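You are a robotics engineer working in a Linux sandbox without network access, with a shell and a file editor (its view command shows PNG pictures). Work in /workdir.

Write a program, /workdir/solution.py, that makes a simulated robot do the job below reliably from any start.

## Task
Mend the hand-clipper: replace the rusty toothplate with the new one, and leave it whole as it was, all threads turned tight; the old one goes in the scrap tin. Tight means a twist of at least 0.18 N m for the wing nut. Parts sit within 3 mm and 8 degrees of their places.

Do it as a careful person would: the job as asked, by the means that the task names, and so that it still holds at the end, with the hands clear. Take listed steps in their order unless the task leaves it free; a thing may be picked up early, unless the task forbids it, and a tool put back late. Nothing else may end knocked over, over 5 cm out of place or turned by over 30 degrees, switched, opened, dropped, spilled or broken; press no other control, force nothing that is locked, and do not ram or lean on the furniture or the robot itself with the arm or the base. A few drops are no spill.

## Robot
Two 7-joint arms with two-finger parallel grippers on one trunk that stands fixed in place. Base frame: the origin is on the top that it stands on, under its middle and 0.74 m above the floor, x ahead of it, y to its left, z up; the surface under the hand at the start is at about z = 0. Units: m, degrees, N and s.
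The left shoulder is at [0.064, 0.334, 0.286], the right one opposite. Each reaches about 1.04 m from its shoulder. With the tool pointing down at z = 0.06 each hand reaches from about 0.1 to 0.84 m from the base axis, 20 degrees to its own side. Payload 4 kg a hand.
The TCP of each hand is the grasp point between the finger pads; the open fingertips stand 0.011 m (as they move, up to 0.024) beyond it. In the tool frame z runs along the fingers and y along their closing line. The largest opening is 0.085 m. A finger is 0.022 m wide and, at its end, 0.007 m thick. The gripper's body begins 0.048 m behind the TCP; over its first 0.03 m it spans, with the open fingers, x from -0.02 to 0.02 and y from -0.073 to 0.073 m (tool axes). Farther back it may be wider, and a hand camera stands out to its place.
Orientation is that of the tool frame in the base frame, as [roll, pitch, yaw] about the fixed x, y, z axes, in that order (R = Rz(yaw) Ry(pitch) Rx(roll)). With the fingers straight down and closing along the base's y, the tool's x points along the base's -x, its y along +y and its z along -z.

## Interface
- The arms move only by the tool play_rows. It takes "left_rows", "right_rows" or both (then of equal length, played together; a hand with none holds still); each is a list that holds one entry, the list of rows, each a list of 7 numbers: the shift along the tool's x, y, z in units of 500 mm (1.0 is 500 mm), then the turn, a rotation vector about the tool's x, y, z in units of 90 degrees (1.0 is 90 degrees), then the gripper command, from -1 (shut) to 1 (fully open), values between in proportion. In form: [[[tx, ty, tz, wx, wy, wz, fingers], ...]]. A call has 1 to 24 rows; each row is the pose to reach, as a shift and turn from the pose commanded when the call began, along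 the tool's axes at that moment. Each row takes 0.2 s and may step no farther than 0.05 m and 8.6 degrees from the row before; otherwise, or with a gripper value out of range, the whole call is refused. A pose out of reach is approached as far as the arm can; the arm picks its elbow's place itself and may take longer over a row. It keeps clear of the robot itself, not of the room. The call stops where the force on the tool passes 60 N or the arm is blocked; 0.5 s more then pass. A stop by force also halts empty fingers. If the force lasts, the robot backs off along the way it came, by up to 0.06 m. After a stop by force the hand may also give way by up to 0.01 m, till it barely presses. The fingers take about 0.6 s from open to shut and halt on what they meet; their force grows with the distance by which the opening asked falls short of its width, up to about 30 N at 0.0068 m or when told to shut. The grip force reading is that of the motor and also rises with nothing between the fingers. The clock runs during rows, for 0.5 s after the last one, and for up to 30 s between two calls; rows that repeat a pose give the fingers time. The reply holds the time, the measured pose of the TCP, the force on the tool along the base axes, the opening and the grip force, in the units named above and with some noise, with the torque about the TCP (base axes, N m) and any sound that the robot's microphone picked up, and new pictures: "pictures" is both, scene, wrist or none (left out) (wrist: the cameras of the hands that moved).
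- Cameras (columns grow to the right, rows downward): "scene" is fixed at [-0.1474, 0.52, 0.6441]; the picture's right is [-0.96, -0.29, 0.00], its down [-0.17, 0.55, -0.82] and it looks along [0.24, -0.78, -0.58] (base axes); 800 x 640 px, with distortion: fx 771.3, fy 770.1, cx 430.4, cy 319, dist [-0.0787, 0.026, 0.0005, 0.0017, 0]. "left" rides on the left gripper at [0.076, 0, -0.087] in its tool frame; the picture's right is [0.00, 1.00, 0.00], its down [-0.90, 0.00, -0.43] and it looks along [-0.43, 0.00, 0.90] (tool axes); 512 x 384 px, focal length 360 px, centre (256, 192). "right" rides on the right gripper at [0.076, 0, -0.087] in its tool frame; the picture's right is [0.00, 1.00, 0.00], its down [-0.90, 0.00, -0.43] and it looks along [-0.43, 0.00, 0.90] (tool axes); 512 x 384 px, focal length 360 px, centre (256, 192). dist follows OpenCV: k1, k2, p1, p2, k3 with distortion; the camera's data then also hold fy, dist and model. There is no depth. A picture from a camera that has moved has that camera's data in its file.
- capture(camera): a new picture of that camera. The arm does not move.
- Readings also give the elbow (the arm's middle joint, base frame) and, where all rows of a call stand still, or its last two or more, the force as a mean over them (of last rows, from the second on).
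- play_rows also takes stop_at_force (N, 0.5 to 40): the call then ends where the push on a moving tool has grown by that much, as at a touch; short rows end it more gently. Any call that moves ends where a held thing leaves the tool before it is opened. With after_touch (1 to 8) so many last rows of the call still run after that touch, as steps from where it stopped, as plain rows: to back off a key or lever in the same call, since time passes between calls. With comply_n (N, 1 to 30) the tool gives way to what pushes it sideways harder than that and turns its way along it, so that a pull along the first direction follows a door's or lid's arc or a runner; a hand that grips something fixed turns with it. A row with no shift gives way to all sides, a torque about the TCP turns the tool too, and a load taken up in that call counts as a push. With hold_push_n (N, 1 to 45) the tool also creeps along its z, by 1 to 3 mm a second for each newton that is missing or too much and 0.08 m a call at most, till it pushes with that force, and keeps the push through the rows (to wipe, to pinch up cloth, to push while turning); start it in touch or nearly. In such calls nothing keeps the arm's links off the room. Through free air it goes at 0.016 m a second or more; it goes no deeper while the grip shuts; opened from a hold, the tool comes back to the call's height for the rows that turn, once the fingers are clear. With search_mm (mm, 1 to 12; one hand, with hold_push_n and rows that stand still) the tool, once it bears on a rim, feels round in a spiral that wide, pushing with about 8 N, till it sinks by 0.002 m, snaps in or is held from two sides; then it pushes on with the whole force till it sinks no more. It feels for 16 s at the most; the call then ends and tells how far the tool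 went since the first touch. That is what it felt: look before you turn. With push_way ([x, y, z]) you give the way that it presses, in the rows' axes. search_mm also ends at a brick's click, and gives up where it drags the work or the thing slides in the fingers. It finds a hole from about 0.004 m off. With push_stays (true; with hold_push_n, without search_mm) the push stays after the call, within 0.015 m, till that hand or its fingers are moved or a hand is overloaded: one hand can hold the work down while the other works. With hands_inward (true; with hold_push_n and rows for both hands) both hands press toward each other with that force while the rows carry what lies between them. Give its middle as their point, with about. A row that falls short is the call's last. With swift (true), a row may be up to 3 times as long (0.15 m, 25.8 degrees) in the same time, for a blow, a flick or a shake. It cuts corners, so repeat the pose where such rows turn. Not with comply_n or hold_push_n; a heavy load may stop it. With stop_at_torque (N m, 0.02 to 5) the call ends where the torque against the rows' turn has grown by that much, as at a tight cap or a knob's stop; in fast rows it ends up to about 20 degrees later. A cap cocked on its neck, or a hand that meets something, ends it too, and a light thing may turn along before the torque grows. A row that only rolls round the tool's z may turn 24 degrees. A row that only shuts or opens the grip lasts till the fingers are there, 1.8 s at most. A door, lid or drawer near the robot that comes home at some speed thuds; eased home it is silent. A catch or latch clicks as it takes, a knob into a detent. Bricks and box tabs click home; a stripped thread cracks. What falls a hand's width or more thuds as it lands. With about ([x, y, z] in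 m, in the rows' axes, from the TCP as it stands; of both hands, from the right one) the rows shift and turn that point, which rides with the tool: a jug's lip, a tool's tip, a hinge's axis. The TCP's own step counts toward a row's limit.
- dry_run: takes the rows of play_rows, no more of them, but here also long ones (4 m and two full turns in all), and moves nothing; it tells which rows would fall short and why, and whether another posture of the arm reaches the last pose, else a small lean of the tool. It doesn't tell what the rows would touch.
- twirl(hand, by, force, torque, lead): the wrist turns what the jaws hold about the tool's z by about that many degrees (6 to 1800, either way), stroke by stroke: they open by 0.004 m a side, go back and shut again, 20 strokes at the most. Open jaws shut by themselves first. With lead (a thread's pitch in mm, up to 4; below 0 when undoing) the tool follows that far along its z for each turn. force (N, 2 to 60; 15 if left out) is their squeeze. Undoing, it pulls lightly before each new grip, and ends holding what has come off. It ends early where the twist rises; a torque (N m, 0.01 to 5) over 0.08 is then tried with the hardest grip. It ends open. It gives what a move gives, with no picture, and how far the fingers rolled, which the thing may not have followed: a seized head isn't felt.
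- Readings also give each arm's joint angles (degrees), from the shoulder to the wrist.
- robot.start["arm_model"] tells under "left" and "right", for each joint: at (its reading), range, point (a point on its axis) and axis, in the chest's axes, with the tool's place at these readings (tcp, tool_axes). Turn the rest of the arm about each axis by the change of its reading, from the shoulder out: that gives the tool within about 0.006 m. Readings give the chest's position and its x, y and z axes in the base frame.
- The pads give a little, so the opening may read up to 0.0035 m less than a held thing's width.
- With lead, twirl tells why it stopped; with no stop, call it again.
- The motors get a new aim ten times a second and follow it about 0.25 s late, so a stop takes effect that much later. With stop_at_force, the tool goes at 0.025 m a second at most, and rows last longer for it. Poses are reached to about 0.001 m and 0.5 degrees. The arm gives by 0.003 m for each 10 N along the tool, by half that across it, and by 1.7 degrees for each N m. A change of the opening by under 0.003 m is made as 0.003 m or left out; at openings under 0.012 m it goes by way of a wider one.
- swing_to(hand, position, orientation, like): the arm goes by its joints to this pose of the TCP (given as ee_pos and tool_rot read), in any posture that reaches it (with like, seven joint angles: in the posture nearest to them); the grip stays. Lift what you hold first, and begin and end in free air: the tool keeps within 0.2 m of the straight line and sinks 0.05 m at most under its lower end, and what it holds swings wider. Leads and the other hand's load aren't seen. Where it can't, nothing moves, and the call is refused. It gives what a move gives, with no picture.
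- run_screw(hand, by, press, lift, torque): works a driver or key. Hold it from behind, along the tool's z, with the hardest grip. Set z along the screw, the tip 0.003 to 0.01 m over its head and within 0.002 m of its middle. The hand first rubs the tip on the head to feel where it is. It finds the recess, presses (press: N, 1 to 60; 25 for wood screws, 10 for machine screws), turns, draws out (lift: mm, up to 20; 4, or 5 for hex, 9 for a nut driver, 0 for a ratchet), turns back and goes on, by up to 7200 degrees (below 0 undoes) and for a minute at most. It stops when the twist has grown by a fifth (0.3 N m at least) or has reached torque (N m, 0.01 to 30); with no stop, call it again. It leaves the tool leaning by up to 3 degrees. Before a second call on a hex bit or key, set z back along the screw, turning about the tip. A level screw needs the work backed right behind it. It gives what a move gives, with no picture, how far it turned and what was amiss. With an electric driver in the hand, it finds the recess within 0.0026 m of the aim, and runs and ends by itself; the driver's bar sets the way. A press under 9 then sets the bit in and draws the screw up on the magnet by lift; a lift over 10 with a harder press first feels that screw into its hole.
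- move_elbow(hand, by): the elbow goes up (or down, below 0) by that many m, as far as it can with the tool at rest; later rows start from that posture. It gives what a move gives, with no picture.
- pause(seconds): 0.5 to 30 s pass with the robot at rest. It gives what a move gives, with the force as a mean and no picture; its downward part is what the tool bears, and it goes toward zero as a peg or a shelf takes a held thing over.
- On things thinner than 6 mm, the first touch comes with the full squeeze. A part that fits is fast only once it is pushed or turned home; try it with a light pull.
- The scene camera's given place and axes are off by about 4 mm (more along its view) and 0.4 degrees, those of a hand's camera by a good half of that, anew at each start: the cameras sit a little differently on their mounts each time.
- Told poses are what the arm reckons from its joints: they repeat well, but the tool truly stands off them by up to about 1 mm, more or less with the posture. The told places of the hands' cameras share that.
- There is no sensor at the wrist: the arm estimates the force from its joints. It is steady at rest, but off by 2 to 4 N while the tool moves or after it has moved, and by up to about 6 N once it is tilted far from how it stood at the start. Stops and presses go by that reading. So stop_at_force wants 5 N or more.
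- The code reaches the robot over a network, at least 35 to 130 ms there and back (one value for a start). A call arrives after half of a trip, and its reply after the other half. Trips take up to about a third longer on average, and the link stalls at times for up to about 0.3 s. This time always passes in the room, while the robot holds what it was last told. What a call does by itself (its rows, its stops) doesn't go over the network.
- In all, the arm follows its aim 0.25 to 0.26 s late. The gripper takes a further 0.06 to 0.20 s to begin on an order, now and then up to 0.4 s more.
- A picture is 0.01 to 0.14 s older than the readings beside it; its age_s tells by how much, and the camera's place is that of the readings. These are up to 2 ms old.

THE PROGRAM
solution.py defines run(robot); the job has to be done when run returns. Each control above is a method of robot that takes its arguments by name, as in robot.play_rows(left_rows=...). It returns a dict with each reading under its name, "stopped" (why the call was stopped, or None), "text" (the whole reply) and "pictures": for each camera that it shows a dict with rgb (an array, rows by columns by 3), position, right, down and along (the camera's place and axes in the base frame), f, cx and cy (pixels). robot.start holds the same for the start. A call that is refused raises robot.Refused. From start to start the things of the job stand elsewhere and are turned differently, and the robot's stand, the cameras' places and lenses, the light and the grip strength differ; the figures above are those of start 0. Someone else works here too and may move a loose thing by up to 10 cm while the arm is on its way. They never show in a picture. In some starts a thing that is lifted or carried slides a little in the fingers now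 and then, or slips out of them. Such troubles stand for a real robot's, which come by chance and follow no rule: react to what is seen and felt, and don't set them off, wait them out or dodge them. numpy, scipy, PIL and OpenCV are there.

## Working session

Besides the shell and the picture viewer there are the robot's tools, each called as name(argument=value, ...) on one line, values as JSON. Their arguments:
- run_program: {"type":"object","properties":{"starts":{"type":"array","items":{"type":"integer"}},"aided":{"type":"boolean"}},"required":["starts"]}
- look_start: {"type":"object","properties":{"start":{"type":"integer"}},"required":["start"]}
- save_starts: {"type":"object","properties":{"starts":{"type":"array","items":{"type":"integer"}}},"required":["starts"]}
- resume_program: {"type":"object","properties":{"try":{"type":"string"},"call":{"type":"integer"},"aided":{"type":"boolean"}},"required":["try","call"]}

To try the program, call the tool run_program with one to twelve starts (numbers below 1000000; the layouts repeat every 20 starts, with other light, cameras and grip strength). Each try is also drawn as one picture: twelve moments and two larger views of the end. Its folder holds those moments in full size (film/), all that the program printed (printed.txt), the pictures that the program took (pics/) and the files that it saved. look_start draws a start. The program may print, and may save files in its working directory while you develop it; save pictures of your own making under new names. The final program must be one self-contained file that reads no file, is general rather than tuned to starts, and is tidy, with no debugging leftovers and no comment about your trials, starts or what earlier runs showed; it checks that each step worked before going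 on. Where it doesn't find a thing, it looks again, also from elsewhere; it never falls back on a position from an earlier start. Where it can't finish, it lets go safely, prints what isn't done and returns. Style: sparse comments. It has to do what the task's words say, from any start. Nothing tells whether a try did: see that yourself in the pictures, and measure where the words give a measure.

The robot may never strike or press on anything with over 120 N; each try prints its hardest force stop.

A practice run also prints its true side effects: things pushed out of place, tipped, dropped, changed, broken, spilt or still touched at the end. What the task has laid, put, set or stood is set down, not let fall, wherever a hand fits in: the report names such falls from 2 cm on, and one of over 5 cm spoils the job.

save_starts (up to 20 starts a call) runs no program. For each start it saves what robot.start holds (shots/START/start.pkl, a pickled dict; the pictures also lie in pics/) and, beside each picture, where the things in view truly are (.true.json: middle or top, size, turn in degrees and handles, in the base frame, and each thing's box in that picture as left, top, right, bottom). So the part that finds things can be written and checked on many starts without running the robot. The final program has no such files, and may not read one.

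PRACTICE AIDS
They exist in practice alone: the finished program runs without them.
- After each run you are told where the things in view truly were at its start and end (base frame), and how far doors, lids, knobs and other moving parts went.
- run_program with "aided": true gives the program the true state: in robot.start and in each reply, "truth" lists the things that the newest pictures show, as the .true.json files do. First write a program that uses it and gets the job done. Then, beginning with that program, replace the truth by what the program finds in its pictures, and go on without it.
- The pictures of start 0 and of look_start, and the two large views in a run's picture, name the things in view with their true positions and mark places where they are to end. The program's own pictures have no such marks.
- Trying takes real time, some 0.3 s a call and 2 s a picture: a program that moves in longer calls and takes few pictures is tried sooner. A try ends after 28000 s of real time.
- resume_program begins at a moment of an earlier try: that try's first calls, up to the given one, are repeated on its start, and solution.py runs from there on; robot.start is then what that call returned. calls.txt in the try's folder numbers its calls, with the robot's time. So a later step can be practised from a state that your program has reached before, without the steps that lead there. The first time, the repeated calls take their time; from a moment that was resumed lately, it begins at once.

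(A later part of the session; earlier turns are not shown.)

View /tmp/m1.png

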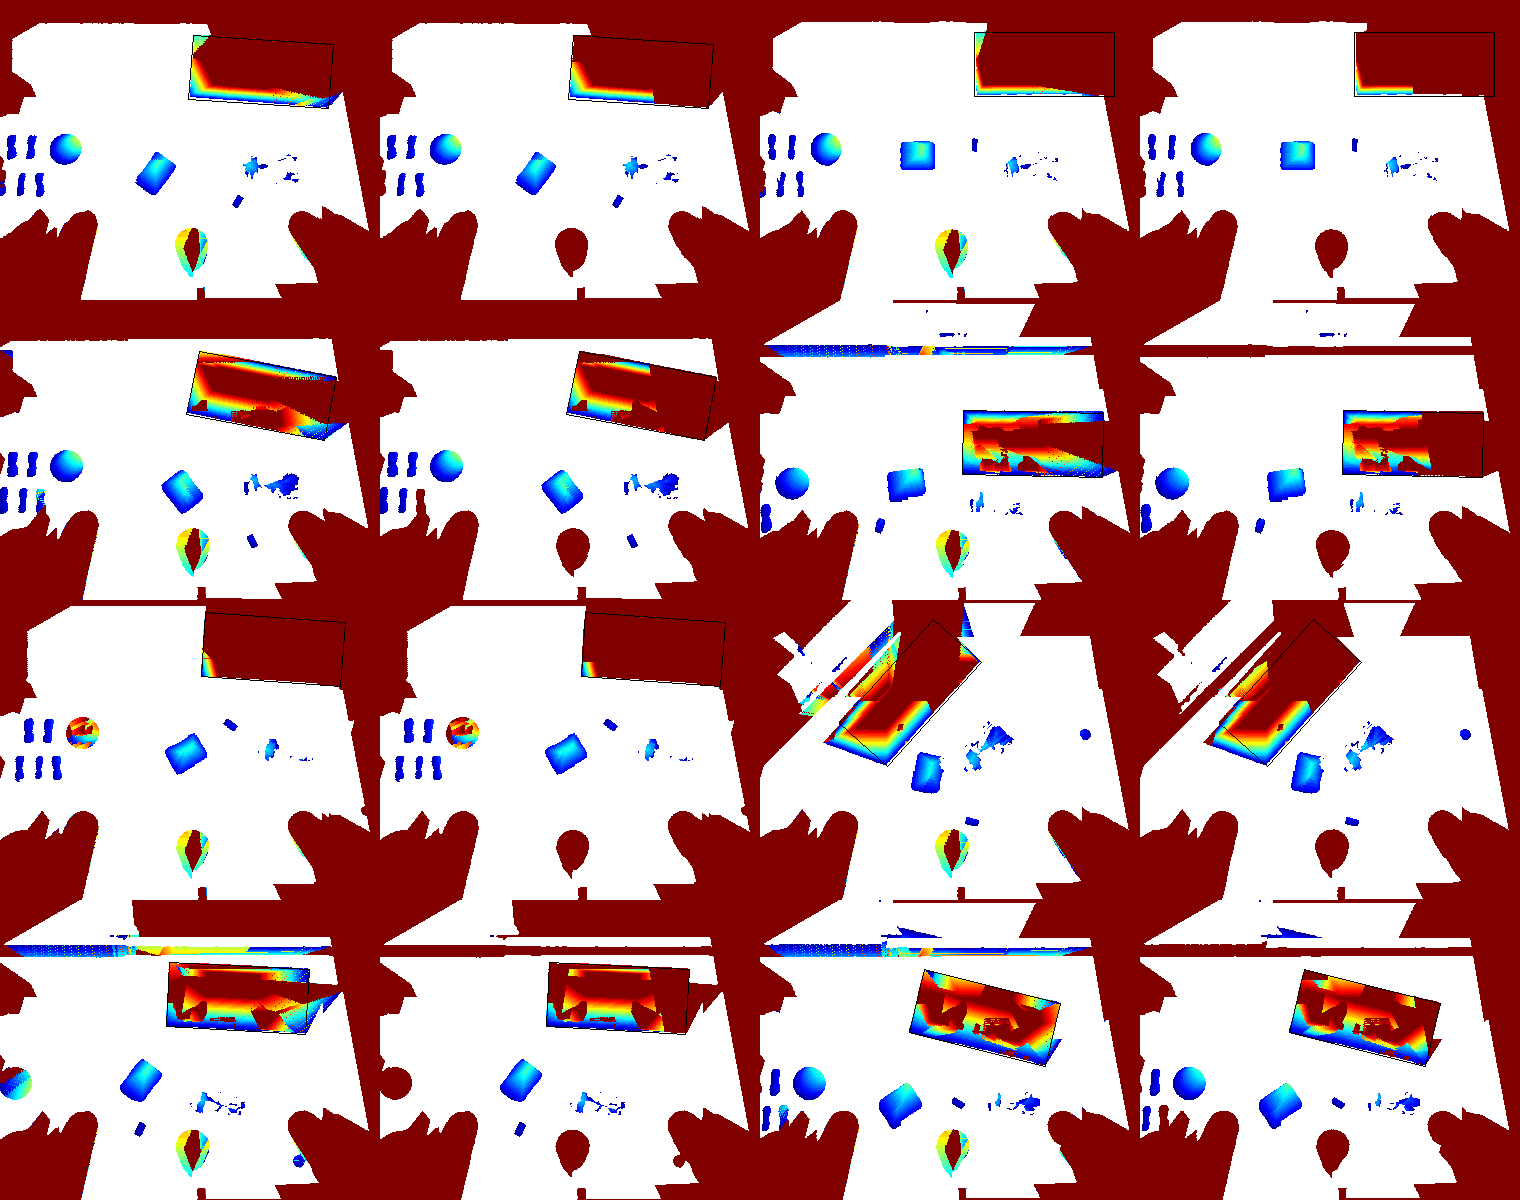

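```bash
cd /workdir; ls; wc -l src/*.py; cat src/a_geometry.py src/b_vision.py
```

```text
__pycache__
dev
pics
runs
shots
solution.py
src
start0
  152 src/a_geometry.py
  228 src/b_vision.py
   40 src/c_models.py
  154 src/d_arm.py
   91 src/e_bench.py
  331 src/f_hand.py
  251 src/g_job.py
 1247 total
"""Mend the hand-clipper. Lengths are in mm and angles in degrees, except at the robot's interface."""
import copy

import cv2
import numpy as np
from scipy import ndimage
from scipy.spatial import ConvexHull
from scipy.spatial.transform import Rotation

UP = np.array([0.0, 0.0, 1.0])
inv = np.linalg.inv
norm = np.linalg.norm


def unit(v):
    return v / np.maximum(norm(v, axis=-1, keepdims=True), 1e-9)


def wrap(angle):
    return (angle + 180) % 360 - 180


def turn(vector):
    return Rotation.from_rotvec(vector, degrees=True).as_matrix()


def rotvec(R):
    return Rotation.from_matrix(R[:3, :3]).as_rotvec(degrees=True)


def pose(p=(0, 0, 0), R=np.eye(3)):
    T = np.eye(4)
    T[:3, :3], T[:3, 3] = R[:3, :3], p
    return T


def flat(x, y, z=0.0, yaw=0.0):
    return pose((x, y, z), turn(UP * yaw))


def raised(T, dz):
    return flat(0, 0, dz) @ T


def apply(T, points):
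    return np.asarray(points, float) @ T[:3, :3].T + T[:3, 3]


def yaw_of(T):
    return np.degrees(np.arctan2(T[1, 0] - T[0, 1], T[0, 0] + T[1, 1]))


def angle(a, b):
    return np.degrees(np.arctan2(norm(np.cross(a, b)), np.dot(a, b)))


def align(a, b):
    """The least turn that takes direction a to b."""
    axis = np.cross(a, b)
    if norm(axis) < 1e-6:
        axis = np.cross(a, np.eye(3)[np.argmin(np.abs(a))])
    return turn(unit(axis) * angle(a, b))


def box(x0, x1, y0, y1, z0, z1):
    return np.array([(x, y, z) for x in (x0, x1) for y in (y0, y1) for z in (z0, z1)], float)


def circle(x, y, z, r, n=24):
    a = np.arange(n) * 2 * np.pi / n
    return np.c_[x + r * np.cos(a), y + r * np.sin(a), np.full(n, z)]


def cylinder(x, y, r, z0, z1, n=24):
    return np.vstack([circle(x, y, z0, r, n), circle(x, y, z1, r, n)])


def rod(nodes, z, r, tall=None):
    nodes, solids = np.array([(x, y, z) for x, y in nodes], float), []
    ring = circle(0, 0, 0, 1, 12)
    for a, b in zip(nodes, nodes[1:]):
        section = np.outer(ring[:, 0], unit(np.cross(b - a, UP))) * r + np.outer(ring[:, 1], UP) * (tall or r)
        solids.append(np.vstack([a + section, b + section]))
    return solids


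def pair(solid, axis=0):
    return [solid, solid * np.where(np.arange(3) == axis, -1, 1)]


class Shape:
    """Convex solids, and marks: outlines of holes or print, anticlockwise as seen from outside."""

    def __init__(self, solids, marks=(), step=1.5):
        self.solids = [np.asarray(s, float) for s in solids]
        hulls = [ConvexHull(s) for s in self.solids]
        faces = [np.unique(h.equations.round(5), axis=0) for h in hulls]
        self.planes = np.vstack(faces)
        self.first = np.cumsum([0] + [len(f) for f in faces[:-1]])
        self.corners = np.vstack(self.solids)
        self.low, self.high = self.corners.min(0), self.corners.max(0)
        self.middle = (self.low + self.high) / 2
        self.radius = norm(self.corners - self.middle, axis=1).max()
        vertices = np.vstack([self.corners, *marks])
        edges, start = [], 0
        for k, hull in enumerate(hulls):
            normals = hull.equations[:, :3]
            for i, others in enumerate(hull.neighbors):
                for corner, j in enumerate(others):
                    if i < j and normals[i] @ normals[j] < 0.9999:
                        edges.append([*(start + np.delete(hull.simplices[i], corner)), k, *normals[i], *normals[j]])
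            start += len(hull.points)
        for mark in marks:
            normal = unit(np.cross(mark[1] - mark[0], mark[2] - mark[1]))
            edges += [[start + i, start + (i + 1) % len(mark), -1, *normal, *normal] for i in range(len(mark))]
            start += len(mark)
        edges = np.array(edges)
        ends = edges[:, :2].astype(int)
        spans = vertices[ends[:, 1]] - vertices[ends[:, 0]]
        counts = np.maximum(np.round(norm(spans, axis=1) / step), 1).astype(int)
        which = np.repeat(np.arange(len(edges)), counts)
        share = np.concatenate([(np.arange(c) + 0.5) / c for c in counts])
        points = vertices[ends[which, 0]] + spans[which] * share[:, None]
        n1, n2, owner = edges[which, 3:6], edges[which, 6:9], edges[which, 2]
        sharp = (n1 * n2).sum(1) < 0.6
        inward = np.where(sharp, -0.1, 0)[:, None]
        keep = (owner < 0) | ((self.depth(points + 0.3 * n1 + inward * n2) < 0) & (self.depth(points + 0.3 * n2 + inward * n1) < 0))
        self.points, self.tangents, self.n1, self.n2 = points[keep], unit(spans[which])[keep], n1[keep], n2[keep]
        self.marked = owner[keep] < 0
        self.sharp = sharp[keep]
        self.length = (norm(spans, axis=1) / counts)[which][keep]
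        self.bias = np.zeros(len(self.points))

    def depth(self, points):
        """How far inside each point lies; below 0 it is at least that far outside."""
        gaps = points @ self.planes[:, :3].T + self.planes[:, 3]
        return -np.maximum.reduceat(gaps, self.first, axis=1).min(1)

    def hides(self, points, eye, margin):
        a = points @ self.planes[:, :3].T + self.planes[:, 3] - margin
        slope = self.planes[:, :3] @ eye + self.planes[:, 3] - margin - a
        t = -a / np.where(np.abs(slope) < 1e-9, 1e-9, slope)
        enter = np.maximum.reduceat(np.where(slope < 0, t, 0), self.first, axis=1)
        leave = np.minimum.reduceat(np.where(slope < 0, 1, t), self.first, axis=1)
        return (np.maximum(enter, 0) < np.minimum(leave, 1)).any(1)

    def outline(self, eye):
        """Indices of the edge points that are seen from eye."""
        sight = unit(eye - self.points)
        a, b = (sight * self.n1).sum(1), (sight * self.n2).sum(1)
        index = np.flatnonzero(np.where(self.marked, a > 0.25, (a * b < 0) | (self.sharp & (a > 0.12) & (b > 0.12))))
        return index[~self.hides(self.points[index], eye, -0.25)]


def finger_reach(width):
    """How far the fingertips stand beyond the TCP."""
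    return np.sqrt(57.15 ** 2 - (width / 2 - 5.5) ** 2) - 32.5


def hand_solids(width):
    h, tip = width / 2, finger_reach(width)
    pad = box(-11, 11, h, h + 7.5, tip - 38, tip)
    finger = np.array([(x, h + y, tip + z) for x in (-13.5, 13.5) for y, z in ((6, -18), (12, -19), (32, -50), (24, -58), (2, -46))])
    link = np.array([(x, y, z) for x in (-19.5, 19.5) for y, z in ((h + 1, tip - 40), (h + 12, tip - 40), (6, -68), (20, -74))])
    strut = np.array([(x, y, z) for x in (-14, 14) for y, z in ((h + 20, tip - 48), (h + 32, tip - 48), (h + 32, -75), (28, -75))])
    return [s for solid in (pad, finger, link, strut) for s in pair(solid, 1)]


HANDS = {}


def hand_shape(width):
    width = round(width)
    if width not in HANDS:
        HANDS[width] = Shape(hand_solids(width), step=5)
    return HANDS[width]


def camera_pose(data):
    axes = np.stack([data['right'], data['down'], data['along']], 1)
    return pose(np.array(data['position']) * 1000, Rotation.from_matrix(axes).as_matrix())


class Picture:
    def __init__(self, data, tool, width):
        self.told = camera_pose(data)
        self.place(np.eye(4))
        self.focal = np.array([data['f'], data.get('fy', data['f'])], float)
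        self.centre = np.array([data['cx'], data['cy']], float)
        self.dist = np.array(data['dist'], float) if data.get('dist') is not None else np.zeros(5)
        self.rgb = np.asarray(data['rgb'])
        self.size = np.array(self.rgb.shape[1::-1])
        r, g, b = cv2.split(cv2.GaussianBlur(self.rgb.astype(np.float32), (0, 0), 0.7))
        light = (r + g + b) / 3 + 20
        self.features = cv2.merge([13 * np.sqrt(light), 130 * (r - b) / light, 130 * (r + b - 2 * g) / light * 0.7])
        r, g, b = np.log([r + 8, g + 8, b + 8])
        self.tint = cv2.GaussianBlur(cv2.merge([r - b, r + b - 2 * g, (r + g + b) / 3]), (0, 0), 0.8)
        self.tool, self.width, self.cached = tool, width, None

    def place(self, mount):
        self.camera = self.told @ mount
        self.eye, self.view = self.camera[:3, 3], inv(self.camera)

    def project(self, points):
        local = apply(self.view, points)
        xy = local[..., :2] / np.maximum(local[..., 2:], 1)
        if self.dist.any():
            k1, k2, p1, p2, k3 = self.dist[:5]
            x, y = xy[..., 0], xy[..., 1]
            r2 = np.minimum(x * x + y * y, 1.2)
            gain = 1 + r2 * (k1 + r2 * (k2 + r2 * k3))
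            xy = np.stack([x * gain + 2 * p1 * x * y + p2 * (r2 + 2 * x * x), y * gain + p1 * (r2 + 2 * y * y) + 2 * p2 * x * y], -1)
        return xy * self.focal + self.centre

    def ground(self, pixels, z):
        """Where the rays through these pixels meet the height z."""
        K = np.array([[self.focal[0], 0, self.centre[0]], [0, self.focal[1], self.centre[1]], [0, 0, 1]])
        xy = cv2.undistortPoints(np.reshape(pixels, (-1, 1, 2)).astype(float), K, self.dist)[:, 0]
        rays = np.c_[xy, np.ones(len(xy))] @ self.camera[:3, :3].T
        return (self.eye + rays * (z - self.eye[2]) / np.minimum(rays[:, 2:], -1e-3)).reshape(*np.shape(pixels)[:-1], 3)

    def inside(self, pixels, border=3):
        return ((pixels >= border) & (pixels < self.size - border)).all(-1)

    def sample(self, image, pixels):
        pixels = pixels.astype(np.float32)
        return cv2.remap(image, pixels[..., 0], pixels[..., 1], cv2.INTER_LINEAR, borderMode=cv2.BORDER_REPLICATE)

    def cover(self, solids, T, grow):
        """The pixels that these solids take up."""
        mask = np.zeros(self.rgb.shape[:2], np.uint8)
        for solid in solids:
            points = apply(T, solid)
            if apply(self.view, points)[:, 2].min() > 5:
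                cv2.fillConvexPoly(mask, cv2.convexHull(self.project(points).round().astype(np.int32)), 1)
        return cv2.dilate(mask, np.ones((2 * grow + 1,) * 2, np.uint8)) > 0

    def ridges(self):
        """For twelve directions, how well an edge near each pixel faces that way."""
        if self.cached is None:
            gx, gy = (cv2.Sobel(self.features, cv2.CV_32F, *d, scale=1 / 8) for d in ((1, 0), (0, 1)))
            a, b, energy = (cv2.GaussianBlur(v.sum(2), (0, 0), 0.7) for v in (gx * gx - gy * gy, 2 * gx * gy, gx * gx + gy * gy))
            facing = [np.maximum((a * np.cos(t) + b * np.sin(t)) / (energy + 30), 0) ** 3 for t in np.arange(12) * np.pi / 6]
            self.cached = np.array([cv2.dilate(f.astype(np.float32), np.ones((3, 3), np.uint8)) for f in facing])
            self.cached -= 0.6 * self.cached.mean(0)
            self.cached[:, [0, -1]] = self.cached[:, :, [0, -1]] = 0
        return self.cached

    def edges(self, shape, T, others=(), clip=True):
        """The shape's visible edge points: their indices, places, pixels and normals in the picture."""
        index = shape.outline(apply(inv(T), self.eye))
        points = apply(T, shape.points[index])
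        pixels = self.project(points)
        along = self.project(points + shape.tangents[index] @ T[:3, :3].T) - pixels
        seen = norm(along, axis=1) * norm(points - self.eye, axis=1) > 0.3 * self.focal[0]
        screens = [(s, S, -0.25) for s, S in others]
        if clip:
            seen &= self.inside(pixels)
            screens.append((hand_shape(self.width), self.tool, 1.0))
        for screen, S, margin in screens:
            S = inv(S)
            seen[seen] = ~screen.hides(apply(S, points[seen]), apply(S, self.eye), margin)
        index, normals = index[seen], unit(along[seen])[:, ::-1] * (-1, 1)
        return index, points[seen], pixels[seen] + normals * shape.bias[index, None], normals

    def match(self, pixels, normals, reach):
        """For each edge point the offset to the likeliest edge in the picture, and that edge's quality."""
        n = int(np.ceil(2 * reach + 2)) * 2
        steps = np.arange(-n, n + 1) / 2
        line = pixels[:, None] + steps[None, :, None] * normals[:, None]
        side = np.c_[normals[:, 1], -normals[:, 0]][:, None] * 1.2
        left, mid, right = (self.sample(self.features, line + k * side) for k in (-1, 0, 1))
        profile = (left + mid + right) / 3
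        across = norm(profile[:, 2:] - profile[:, :-2], axis=2)
        lengthwise = norm(left - right, axis=2)[:, 1:-1] / 2.4
        quality = across ** 2 / (across ** 2 + 2 * lengthwise ** 2 + 6.0 ** 2)
        a, b, c = across[:, :-2], across[:, 1:-1], across[:, 2:]
        merit = np.where((b >= a) & (b > c), quality[:, 1:-1] * b ** 0.3, 0) * np.exp(-0.5 * (steps[2:-2] / reach) ** 2)
        rows, k = np.arange(len(pixels)), merit.argmax(1)
        a, b, c = a[rows, k], b[rows, k], c[rows, k]
        offsets = steps[2:-2][k] + np.clip(0.25 * (a - c) / np.minimum(a - 2 * b + c, -1e-6), -0.25, 0.25)
        return offsets, quality[:, 1:-1][rows, k] * (merit[rows, k] > 0)

    def jacobian(self, points, normals, pivot):
        """Pixels along the normals for each mm and degree that the points move about the pivot."""
        local = apply(self.view, points)
        n = normals * self.focal
        rate = (np.c_[n, -(n * local[:, :2]).sum(1) / local[:, 2]] / local[:, 2:]) @ self.view[:3, :3]
        return np.c_[rate, np.radians(np.cross(points - pivot, rate))]


def nudge(T, step, pivot):
    return pose(pivot + step[:3], turn(step[3:])) @ pose(-pivot) @ T


def weigh(shape, index, offsets, quality, reach):
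    return quality * shape.length[index] / (1 + (offsets / (0.6 * reach)) ** 2)


def fit(shape, T, pictures, slack, frame=None, others=(), reaches=(4, 2.5, 1.5, 1, 0.8)):
    """Move the shape till its edges lie on the pictures'. slack: how far it is expected to go along and about frame's axes."""
    frame = pose(apply(T, shape.middle)) if frame is None else frame
    pivot, axes = frame[:3, 3], np.kron(np.eye(2), frame[:3, :3])
    stiffness, moved, score = np.diag(np.maximum(slack, 1e-3) ** -2.0), np.zeros(6), 0.0
    for reach in reaches:
        H, g, found, total = stiffness.copy(), -stiffness @ moved, 0.0, 10.0
        for picture in pictures:
            index, points, pixels, normals = picture.edges(shape, T, others)
            if len(index):
                offsets, quality = picture.match(pixels, normals, reach)
                J = picture.jacobian(points, normals, pivot) @ axes
                weights = weigh(shape, index, offsets, quality, reach)
                H += J.T @ (J * weights[:, None])
                g += J.T @ (weights * offsets)
                found += (shape.length[index] * quality * np.exp(-offsets ** 2 / 2)).sum()
                total += shape.length[index].sum()
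        step = np.linalg.solve(H, g)
        T, moved, score = nudge(T, axes @ step, pivot), moved + step, found / total
    return T, score


def imprint(shape, T, picture, others):
    """A copy of the shape with the edges just as this picture shows them."""
    index, _, pixels, normals = picture.edges(shape, T, others)
    seen = copy.copy(shape)
    seen.bias, seen.length = shape.bias.copy(), 0.15 * shape.length
    if len(index):
        offsets, quality = picture.match(pixels, normals, 1)
        good = (np.abs(offsets) < 1.5) & (quality > 0.3)
        seen.bias[index[good]], seen.length[index[good]] = offsets[good], (shape.length[index] * quality)[good]
    return seen


def sweep(shape, rest, picture, mask, keep, yaws=360):
    """The likeliest poses of a shape that lies as in rest, with its middle on a pixel of the mask."""
    middle, guesses = apply(rest, shape.middle), []
    rest = flat(-middle[0], -middle[1]) @ rest
    pixels = np.argwhere(mask[::2, ::2])[:, ::-1] * 2
    if not len(pixels):
        return []
    spots = picture.ground(pixels, middle[2]) * (1, 1, 0)
    tiles = pixels // 72 @ (1, 100)
    for tile in np.unique(tiles):
        near, best = spots[tiles == tile], []
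        centre = near.mean(0)
        distance = norm(picture.eye - centre)
        for yaw in np.arange(0, yaws, np.clip(0.7 * distance / shape.radius, 3, 15)):
            _, points, _, normals = picture.edges(shape, flat(*centre, yaw) @ rest, clip=False)
            if len(points) > 12 and distance < 900:
                some = np.linspace(0, len(points) - 1, 80).astype(int)
                way = np.round(np.arctan2(normals[some, 1], normals[some, 0]) * 12 / np.pi).astype(int) % 12
                u = np.clip(picture.project(points[some] - centre + near[:, None]).round(), 0, picture.size - 1).astype(int)
                scores = picture.ridges()[way, u[..., 1], u[..., 0]].mean(1)
                best.append((scores.max(), flat(*near[scores.argmax()], yaw) @ rest))
        guesses += sorted(best, key=lambda g: -g[0])[:3]
    return sorted(guesses, key=lambda g: -g[0])[:keep]


def calibrate(shape, T, pictures, others):
    """The camera's true place on its mount, and with it that of a shape that stands on the table."""
    mount = np.eye(4)
    stiffness, moved = np.diag(np.array([3, 3, 3, 0.5, 0.5, 0.5, 20, 20, 5]) ** -2.0), np.zeros(9)
    for reach in (8, 6, 4, 4, 3, 2, 2, 1.5, 1, 1, 0.8, 0.8):
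        H, g = stiffness.copy(), -stiffness @ moved
        for picture in pictures:
            picture.place(mount)
            index, points, pixels, normals = picture.edges(shape, T, [(other, T) for other in others])
            if len(index):
                offsets, quality = picture.match(pixels, normals, reach)
                J = np.c_[-picture.jacobian(points, normals, picture.eye) @ np.kron(np.eye(2), picture.camera[:3, :3]),
                          picture.jacobian(points, normals, T[:3, 3])[:, [0, 1, 5]]]
                weights = weigh(shape, index, offsets, quality, reach) / 20
                H += J.T @ (J * weights[:, None])
                g += J.T @ (weights * offsets)
        step = np.linalg.solve(H, g)
        mount, moved = mount @ pose(step[:3], turn(step[3:6])), moved + step
        T = nudge(T, np.array([*step[6:8], 0, 0, 0, step[8]]), T[:3, 3])
    for picture in pictures:
        picture.place(mount)
    return mount, T
```

```bash
cd /workdir; cat src/c_models.py src/d_arm.py
```

```text
def bore(x, y, r, z0, z1):
    return [circle(x, y, z1, r, 16), circle(x, y, z0, r, 16)[::-1]]


def slab(half, y0, y1, z0, z1):
    return box(-half, half, y0, y1, z0, z1)


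# The clipper's parts are drawn as assembled: origin on the table under the stud, y toward the teeth.
STUD_TOP, PIN_TOP = 78.0, 41.0
BLOCK = Shape(
    [slab(54.5, -143.8, 49.5, 0, 30), slab(24.1, -28.1, 24.7, 30, 35), slab(24.1, 23, 36.1, 30, 34.3),
     *pair(box(22.2, 43.8, -25.9, 1.9, 30, 37)), box(18, 43.8, -111.7, -94.2, 30, 41.5), box(-43.8, -18, -111.7, -94.2, 30, 35),
     cylinder(0, 0, 2.9, 35, STUD_TOP, 12), *pair(cylinder(14, 16.8, 1.8, 35, PIN_TOP, 8)), cylinder(-9.9, -19.3, 1.8, 35, PIN_TOP, 8)],
    [circle(x, y, 30.3, 3.7, 16) for x in (-46, 46) for y in (38, -132)] + [circle(x, -12, 38.6, 3.8, 16) for x in (-34, 34)], step=2.5)
PLATE = Shape(
    [slab(21.1, 9.1, 24.9, 35, 37.7), slab(21.1, 24.9, 33.5, 35, 37.3), slab(5.7, 13.4, 23.3, 37.7, 49)],
    bore(14, 16.8, 2.8, 35, 37.7) + bore(-14, 16.8, 2.8, 35, 37.7))
HANDLE = Shape(
    [cylinder(0, 0, 9.2, 35, 40.8), slab(8, 4.5, 12.4, 38.5, 40.8), box(-16.9, 3.1, -34.2, -7.8, 35, 40.8),
     box(-16.9, -13.4, -26.1, -15.5, 40.8, 51.4),
     *rod([(-9.6, -31), (-16.9, -54.5), (-25.9, -80), (-30.9, -105.2), (-30.1, -127.4), (-25.9, -141.8)], 40.4, 4.45, 5.4),
     *rod([(-26, -70.3), (-34.8, -67.6), (-42.1, -58.4)], 40.9, 2.3)],
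    bore(0, 0, 3.3, 35, 40.8) + bore(-10, -19.3, 2.6, 35, 40.8))
LEVER = Shape(
    [cylinder(0, 0, 10.1, 41.5, 47.9), *pair(box(7.2, 10.5, 3, 22.3, 41.5, 47.9)), box(-12.3, 16.6, -29.5, -8.2, 41.5, 44.5),
     slab(10.5, -13.5, -11.4, 44.5, 49), slab(10.5, -29.7, -27.5, 44.5, 49), box(13, 17.1, -26.1, -15.2, 44.5, 51.4),
     *rod([(11.6, -30), (19.2, -54.5), (28.2, -80), (33.1, -105.1), (32, -126.9), (28.1, -140)], 46.9, 4.45, 5.4)],
    bore(0, 0, 3.3, 41.5, 47.9))
SPRING = Shape([cylinder(0, 0, 6, -12, 12, 16)[:, ::-1] + (0, -20.5, 50.5)])
COVER = Shape(
    [slab(21.5, -30, 26.9, 57.7, 62), *pair(box(18.8, 21.5, -30, 26.9, 40, 57.7)), slab(18.8, 24.5, 26.9, 40, 57.7)],
    bore(0, 0, 3.5, 57.7, 62) + [np.array([(-7, 14.3, 62), (7, 14.3, 62), (0, 23.8, 62)])])
WASHER = Shape([cylinder(0, 0, 10.2, 62, 69.8)], bore(0, 0, 3, 62, 69.8))
WING = [(6, 71.8), (13.7, 76), (16.1, 84.7), (15.6, 88.6), (9.1, 87.1), (6.2, 78.9)]
NUT = Shape([cylinder(0, 0, 7.2, 70, 78.9), *pair(np.array([(x, y, z) for x, z in WING for y in (-2, 2)]))], bore(0, 0, 3.1, 70, 78.9))
CLIPPER = Shape(BLOCK.solids[:6] + COVER.solids[:1] + HANDLE.solids[4:9] + LEVER.solids[7:], step=6)
TIN = Shape([slab(53, -41, 41, 0, 4), *pair(box(50, 55, -42.5, 42.5, 0, 24)), *pair(slab(55, 38, 42.5, 0, 24), 1)], step=4)


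DOWN = np.diag([-1.0, 1.0, -1.0])
SHOULDERS = {'left': np.array([60.0, 330.0, 286.0]), 'right': np.array([60.0, -330.0, 286.0])}
UPPER_ARM, FOREARM, HAND = 420.8, 314.4, 309.5
LENS, GAZE = np.array([76.0, 0.0, -87.0]), 25.5


class Trouble(Exception):
    """A step went wrong, and may be tried again."""


class Slipped(Trouble):
    pass


def tool_pose(p, yaw, tilt=0.0):
    """Fingers down; at yaw 0 they close along y with the camera toward -x. Tilt lowers the camera's side."""
    return pose(p, turn(UP * yaw) @ DOWN @ turn([0, -tilt, 0]))


def view_pose(target, yaw, distance, slant=GAZE):
    """The tool pose whose camera looks at the target, that many degrees off the vertical."""
    T = tool_pose((0, 0, 0), yaw, slant - GAZE)
    return pose(target - apply(T, LENS + turn([0, -GAZE, 0]) @ UP * distance), T)


def lean(T):
    return rotvec(align(-UP, T[:3, 2]))


def heading(T):
    return yaw_of(turn(-lean(T)) @ T[:3, :3] @ DOWN)


def headed(T, yaw):
    return pose(T[:3, 3], turn(lean(T)) @ turn(UP * yaw) @ DOWN)


def bearing(v):
    return np.degrees(np.arctan2(v[1], v[0]))


def posture(T):
    """The left arm with its elbow up: mm left to the ends of its reach, wrist roll, and elbow and wrist points."""
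    shoulder, wrist = SHOULDERS['left'], apply(T, (0, 0, -HAND))
    line = wrist - shoulder
    d = np.clip(norm(line), 120, UPPER_ARM + FOREARM - 1)
    across = unit(np.cross(UP, line))
    elbow = shoulder + UPPER_ARM * turn(-across * np.degrees(np.arccos((UPPER_ARM ** 2 + d * d - FOREARM ** 2) / (2 * UPPER_ARM * d)))) @ unit(line)
    bend = np.cross(wrist - elbow, T[:3, 2])
    bend = unit(bend * np.sign(bend @ across) + 20 * across)
    roll = wrap(180 + np.degrees(np.arctan2(np.cross(bend, T[:3, 1]) @ T[:3, 2], bend @ T[:3, 1])))
    room = min(norm(line) - 245, 722 - norm(line), norm(line[:2]) - 150, 5 * (112 - angle(wrist - elbow, T[:3, 2])))
    return room, roll, elbow, wrist


def between(A, B, spin, shares):
    a, b, yaw = lean(A), lean(B), heading(A)
    return [pose(A[:3, 3] + (B[:3, 3] - A[:3, 3]) * s, turn(a + (b - a) * s) @ turn(UP * (yaw + spin * s)) @ DOWN) for s in shares]


class Arm:
    def __init__(self, robot, side):
        self.robot, self.side, self.mount = robot, side, np.eye(4)
        self.read(robot.start)
        self.aim, self.opening = self.tool.copy(), self.width
        self.lens = inv(self.tool) @ camera_pose(robot.start['pictures'][side])

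    def read(self, reply):
        def get(key):
            return np.array(reply[f'{self.side}_{key}'], float)
        self.tool = pose(get('ee_pos') * 1000, Rotation.from_euler('xyz', get('tool_rot'), degrees=True).as_matrix())
        self.width, self.joints = float(get('gripper_width')) * 1000, get('joint angles')
        self.force, self.torque = get('contact_force'), get('ft_torque')
        self.reply = reply

    @property
    def place(self):
        return self.tool

    def rows(self, poses, openings):
        steps = [inv(self.aim) @ T for T in poses]
        return {self.side + '_rows': [[[float(v) for v in (*S[:3, 3] / 500, *rotvec(S) / 90, np.clip(w / 42.5 - 1, -1, 1))]
                                       for S, w in zip(steps, openings)]]}

    def play(self, poses, openings=None, **options):
        """Returns None when the rows ran to their end, else 'touch', 'short' or 'blocked'."""
        openings = openings or [self.opening] * len(poses)
        for i in range(0, len(poses), 24):
            part = poses[i:i + 24]
            self.read(self.robot.play_rows(**self.rows(part, openings[i:i + 24]), **options))
            stopped, self.opening = self.reply['stopped'] or '', openings[i:i + 24][-1]
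            if "row's line" in stopped:
                line = [T for A, B in zip([self.aim] + part, part) for T in between(A, B, wrap(heading(B) - heading(A)), np.linspace(0, 1, 11))]
                self.aim = min(line, key=lambda T: norm((T - self.tool)[:3] * (50, 50, 50, 1)))
                return 'touch'
            if stopped or 'out of reach' in self.reply['text']:
                self.aim = self.tool.copy()
                if 'left the tool' in stopped:
                    raise Slipped('it slipped out of the fingers')
                return 'touch' if 'asked' in stopped else 'blocked' if stopped else 'short'
            self.aim = part[-1].copy()
        return None

    def spin(self, T):
        """The turn about the vertical to T that the wrist's range allows."""
        least = wrap(heading(T) - heading(self.aim))
        if self.side == 'right' or abs(least) < 25 and norm(T[:3, 3] - self.aim[:3, 3]) < 120:
            return least
        (_, now, _, wrist), (_, then, _, goal) = posture(self.aim), posture(T)
        now += 360 * round((self.joints[6] - now) / 360)
        now += wrap(bearing(goal - SHOULDERS['left']) - bearing(wrist - SHOULDERS['left']))
        rolls = {s: then + 360 * round((now - s - then) / 360) for s in (least, least - 360, least + 360)}
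        return min(rolls, key=lambda s: abs(s) + 25 * max(abs(rolls[s]) - 175, 0))

    def move(self, T, opening=None, pace=40, spin=None, hold=0, **options):
        spin = self.spin(T) if spin is None else spin
        n = int(np.ceil(max(norm(T[:3, 3] - self.aim[:3, 3]) / pace, (abs(spin) + norm(lean(T) - lean(self.aim))) / 8, 1)))
        poses = between(self.aim, T, spin, np.minimum(np.arange(1, n + hold + 1) / n, 1))
        return self.play(poses, None if opening is None else [opening] * len(poses), **options)

    def grip(self, opening):
        self.play([self.aim], [opening])

    def miss(self, T, point):
        return apply(T, point) - apply(self.tool, point)

    def settle(self, T, point=(0, 0, 0), within=0.4, tries=4):
        """Take out the arm's steady error at a point of the tool."""
        for _ in range(tries):
            if np.abs(self.miss(T, point)).max() <= within and norm(rotvec(inv(T) @ self.tool)) < 0.45:
                break
            error = inv(self.aim) @ self.tool
            self.aim = self.aim @ pose(0.7 * error[:3, 3], turn(0.7 * rotvec(error)))
            self.move(T, hold=1)

    def twist(self):
        """The torque about the vertical, as a mean at rest."""
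        readings = []
        for _ in range(3):
            self.read(self.robot.pause(seconds=0.5))
            readings.append(self.torque[2])
        return np.mean(readings)

    def raise_elbow(self):
        self.read(self.robot.move_elbow(hand=self.side, by=0.3))

    def picture(self):
        data = self.robot.capture(camera=self.side)['pictures'][self.side]
        self.tool = camera_pose(data) @ inv(self.lens)
        picture = Picture(data, self.tool, self.width)
        picture.place(self.mount)
        return picture
```

```bash
cd /workdir; cat src/e_bench.py
```

```text
POLE = np.array([(0, 0, 110), (-54, 0, 310), (-215, 0, 900)], float)
ROBOT = [cylinder(0, 0, 52, 0, 90), box(-110, 77, -32, 32, 90, 112), *(np.vstack([circle(*a, 22), circle(*b, 22)]) for a, b in zip(POLE, POLE[1:])),
         cylinder(60, 330, 58, 0, 900), cylinder(60, -330, 62, 0, 900)]
BODY = Shape([cylinder(0, 0, 46, z - 30, z, 16) for z in range(-68, -310, -40)] + [box(40, 97, -49, 49, -117, -70)], step=8).points


def hand_points(opening):
    return np.vstack([hand_shape(opening).points, BODY])


def strain(T):
    """Zero where the left arm holds this pose with ease, and the more the nearer it is to its limits or to the trunk."""
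    room, roll, elbow, wrist = posture(T)
    forearm = elbow + np.linspace(0, 1, 12)[:, None] * (wrist - elbow)
    gap = norm(np.cross(forearm - POLE[0], unit(POLE[2] - POLE[0])), axis=1).min()
    return max(25 - room, 0) + max(abs(roll) - 165, 0) + max(100 - gap, 0)


class Bench:
    """A map of the table: how high whatever stands on it may reach."""
    CELL, CORNER, SIZE, TALL = 3.0, np.array([-160.0, -560.0]), (300, 380), 300.0

    def __init__(self, pictures):
        tints = np.vstack([p.tint[::4, ::4].reshape(-1, 3) for p in pictures])
        self.wood = np.median(tints[tints[:, 0] > np.percentile(tints[:, 0], [10, 85]).mean()], 0)
        self.heights = np.full(self.SIZE, self.TALL, np.float32)
        self.centres = np.dstack([*np.indices(self.SIZE) * self.CELL + self.CORNER[:, None, None], np.zeros(self.SIZE)])
        for picture in pictures:
            self.carve(picture)
        self.explain(ROBOT[:4], np.eye(4))

    def wooden(self, picture):
        warm, purple, light = np.moveaxis(picture.tint - self.wood, 2, 0)
        return (warm > -0.2) & (warm < 0.3) & (np.abs(purple) < 0.11) & (light > -0.9)

    def red(self, picture):
        warm, purple, _ = np.moveaxis(picture.tint - self.wood, 2, 0)
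        return (warm > 0.1) & (purple > 0.4)

    def rusty(self, picture):
        warm, purple, _ = np.moveaxis(picture.tint - self.wood, 2, 0)
        return (warm > 0.2) & (purple > 0.08) & (warm - purple > -0.05)

    def blue(self, picture):
        return picture.tint[..., 0] - self.wood[0] < -0.8

    def carve(self, picture):
        """Wherever the camera sees the bare top, the way there is free."""
        bare = cv2.morphologyEx(self.wooden(picture).astype(np.uint8), cv2.MORPH_OPEN, np.ones((5, 5), np.uint8))
        _, labels, stats, _ = cv2.connectedComponentsWithStats(bare)
        free = (bare > 0) & (stats[:, cv2.CC_STAT_AREA] > 0.06 * bare.size)[labels]
        free &= ~picture.cover(hand_solids(picture.width), picture.tool, 2)
        free = cv2.copyMakeBorder(cv2.medianBlur(free.astype(np.uint8), 5)[1:-1, 1:-1], 1, 1, 1, 1, cv2.BORDER_CONSTANT)
        for z in np.arange(0, min(self.TALL, picture.eye[2] - 60), 10):
            seen = picture.sample(free, picture.project(self.centres + UP * z)) > 0
            self.heights[seen] = np.minimum(self.heights[seen], z)

    def cells(self, points):
        return np.clip(((points[..., :2] - self.CORNER) / self.CELL).round().astype(int), 0, np.array(self.SIZE) - 1)

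    def at(self, relief, points):
        i = self.cells(points)
        return relief[i[..., 0], i[..., 1]]

    def tops(self, solids):
        tops = np.zeros(self.SIZE, np.float32)
        for solid in sorted(solids, key=lambda s: s[:, 2].max()):
            cv2.fillConvexPoly(tops, cv2.convexHull(self.cells(solid)[:, ::-1].astype(np.int32)), float(solid[:, 2].max()))
        return tops

    def widen(self, relief, margin):
        return cv2.dilate(relief, cv2.getStructuringElement(cv2.MORPH_ELLIPSE, (2 * round(margin / self.CELL) + 1,) * 2))

    def explain(self, solids, T):
        """A thing of known shape stands here, and is kept track of by itself from now on."""
        self.heights[self.widen(self.tops([apply(T, s) for s in solids]), 12) > 0] = 0

    def relief(self, things, margin):
        return self.widen(np.maximum(self.heights, self.tops(ROBOT + [apply(T, s) for shape, T in things for s in shape.solids])), margin)

    def clearance(self, relief, points):
        return (points[..., 2] - self.at(relief, points)).min()

    def odd(self, picture, z, grow=0):
        """Pixels that show something low other than the bare top."""
        mask = cv2.dilate((~self.wooden(picture)).astype(np.uint8), np.ones((2 * grow + 1,) * 2, np.uint8)) > 0
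        spots = picture.ground(np.moveaxis(np.indices(mask.shape)[::-1], 0, 2), z)
        low = self.at(cv2.dilate(cv2.erode(self.heights, np.ones((5, 5), np.uint8)), np.ones((9, 9), np.uint8)), spots) < z + 110
        return mask & low & ~picture.cover(hand_solids(picture.width), picture.tool, 3)
```

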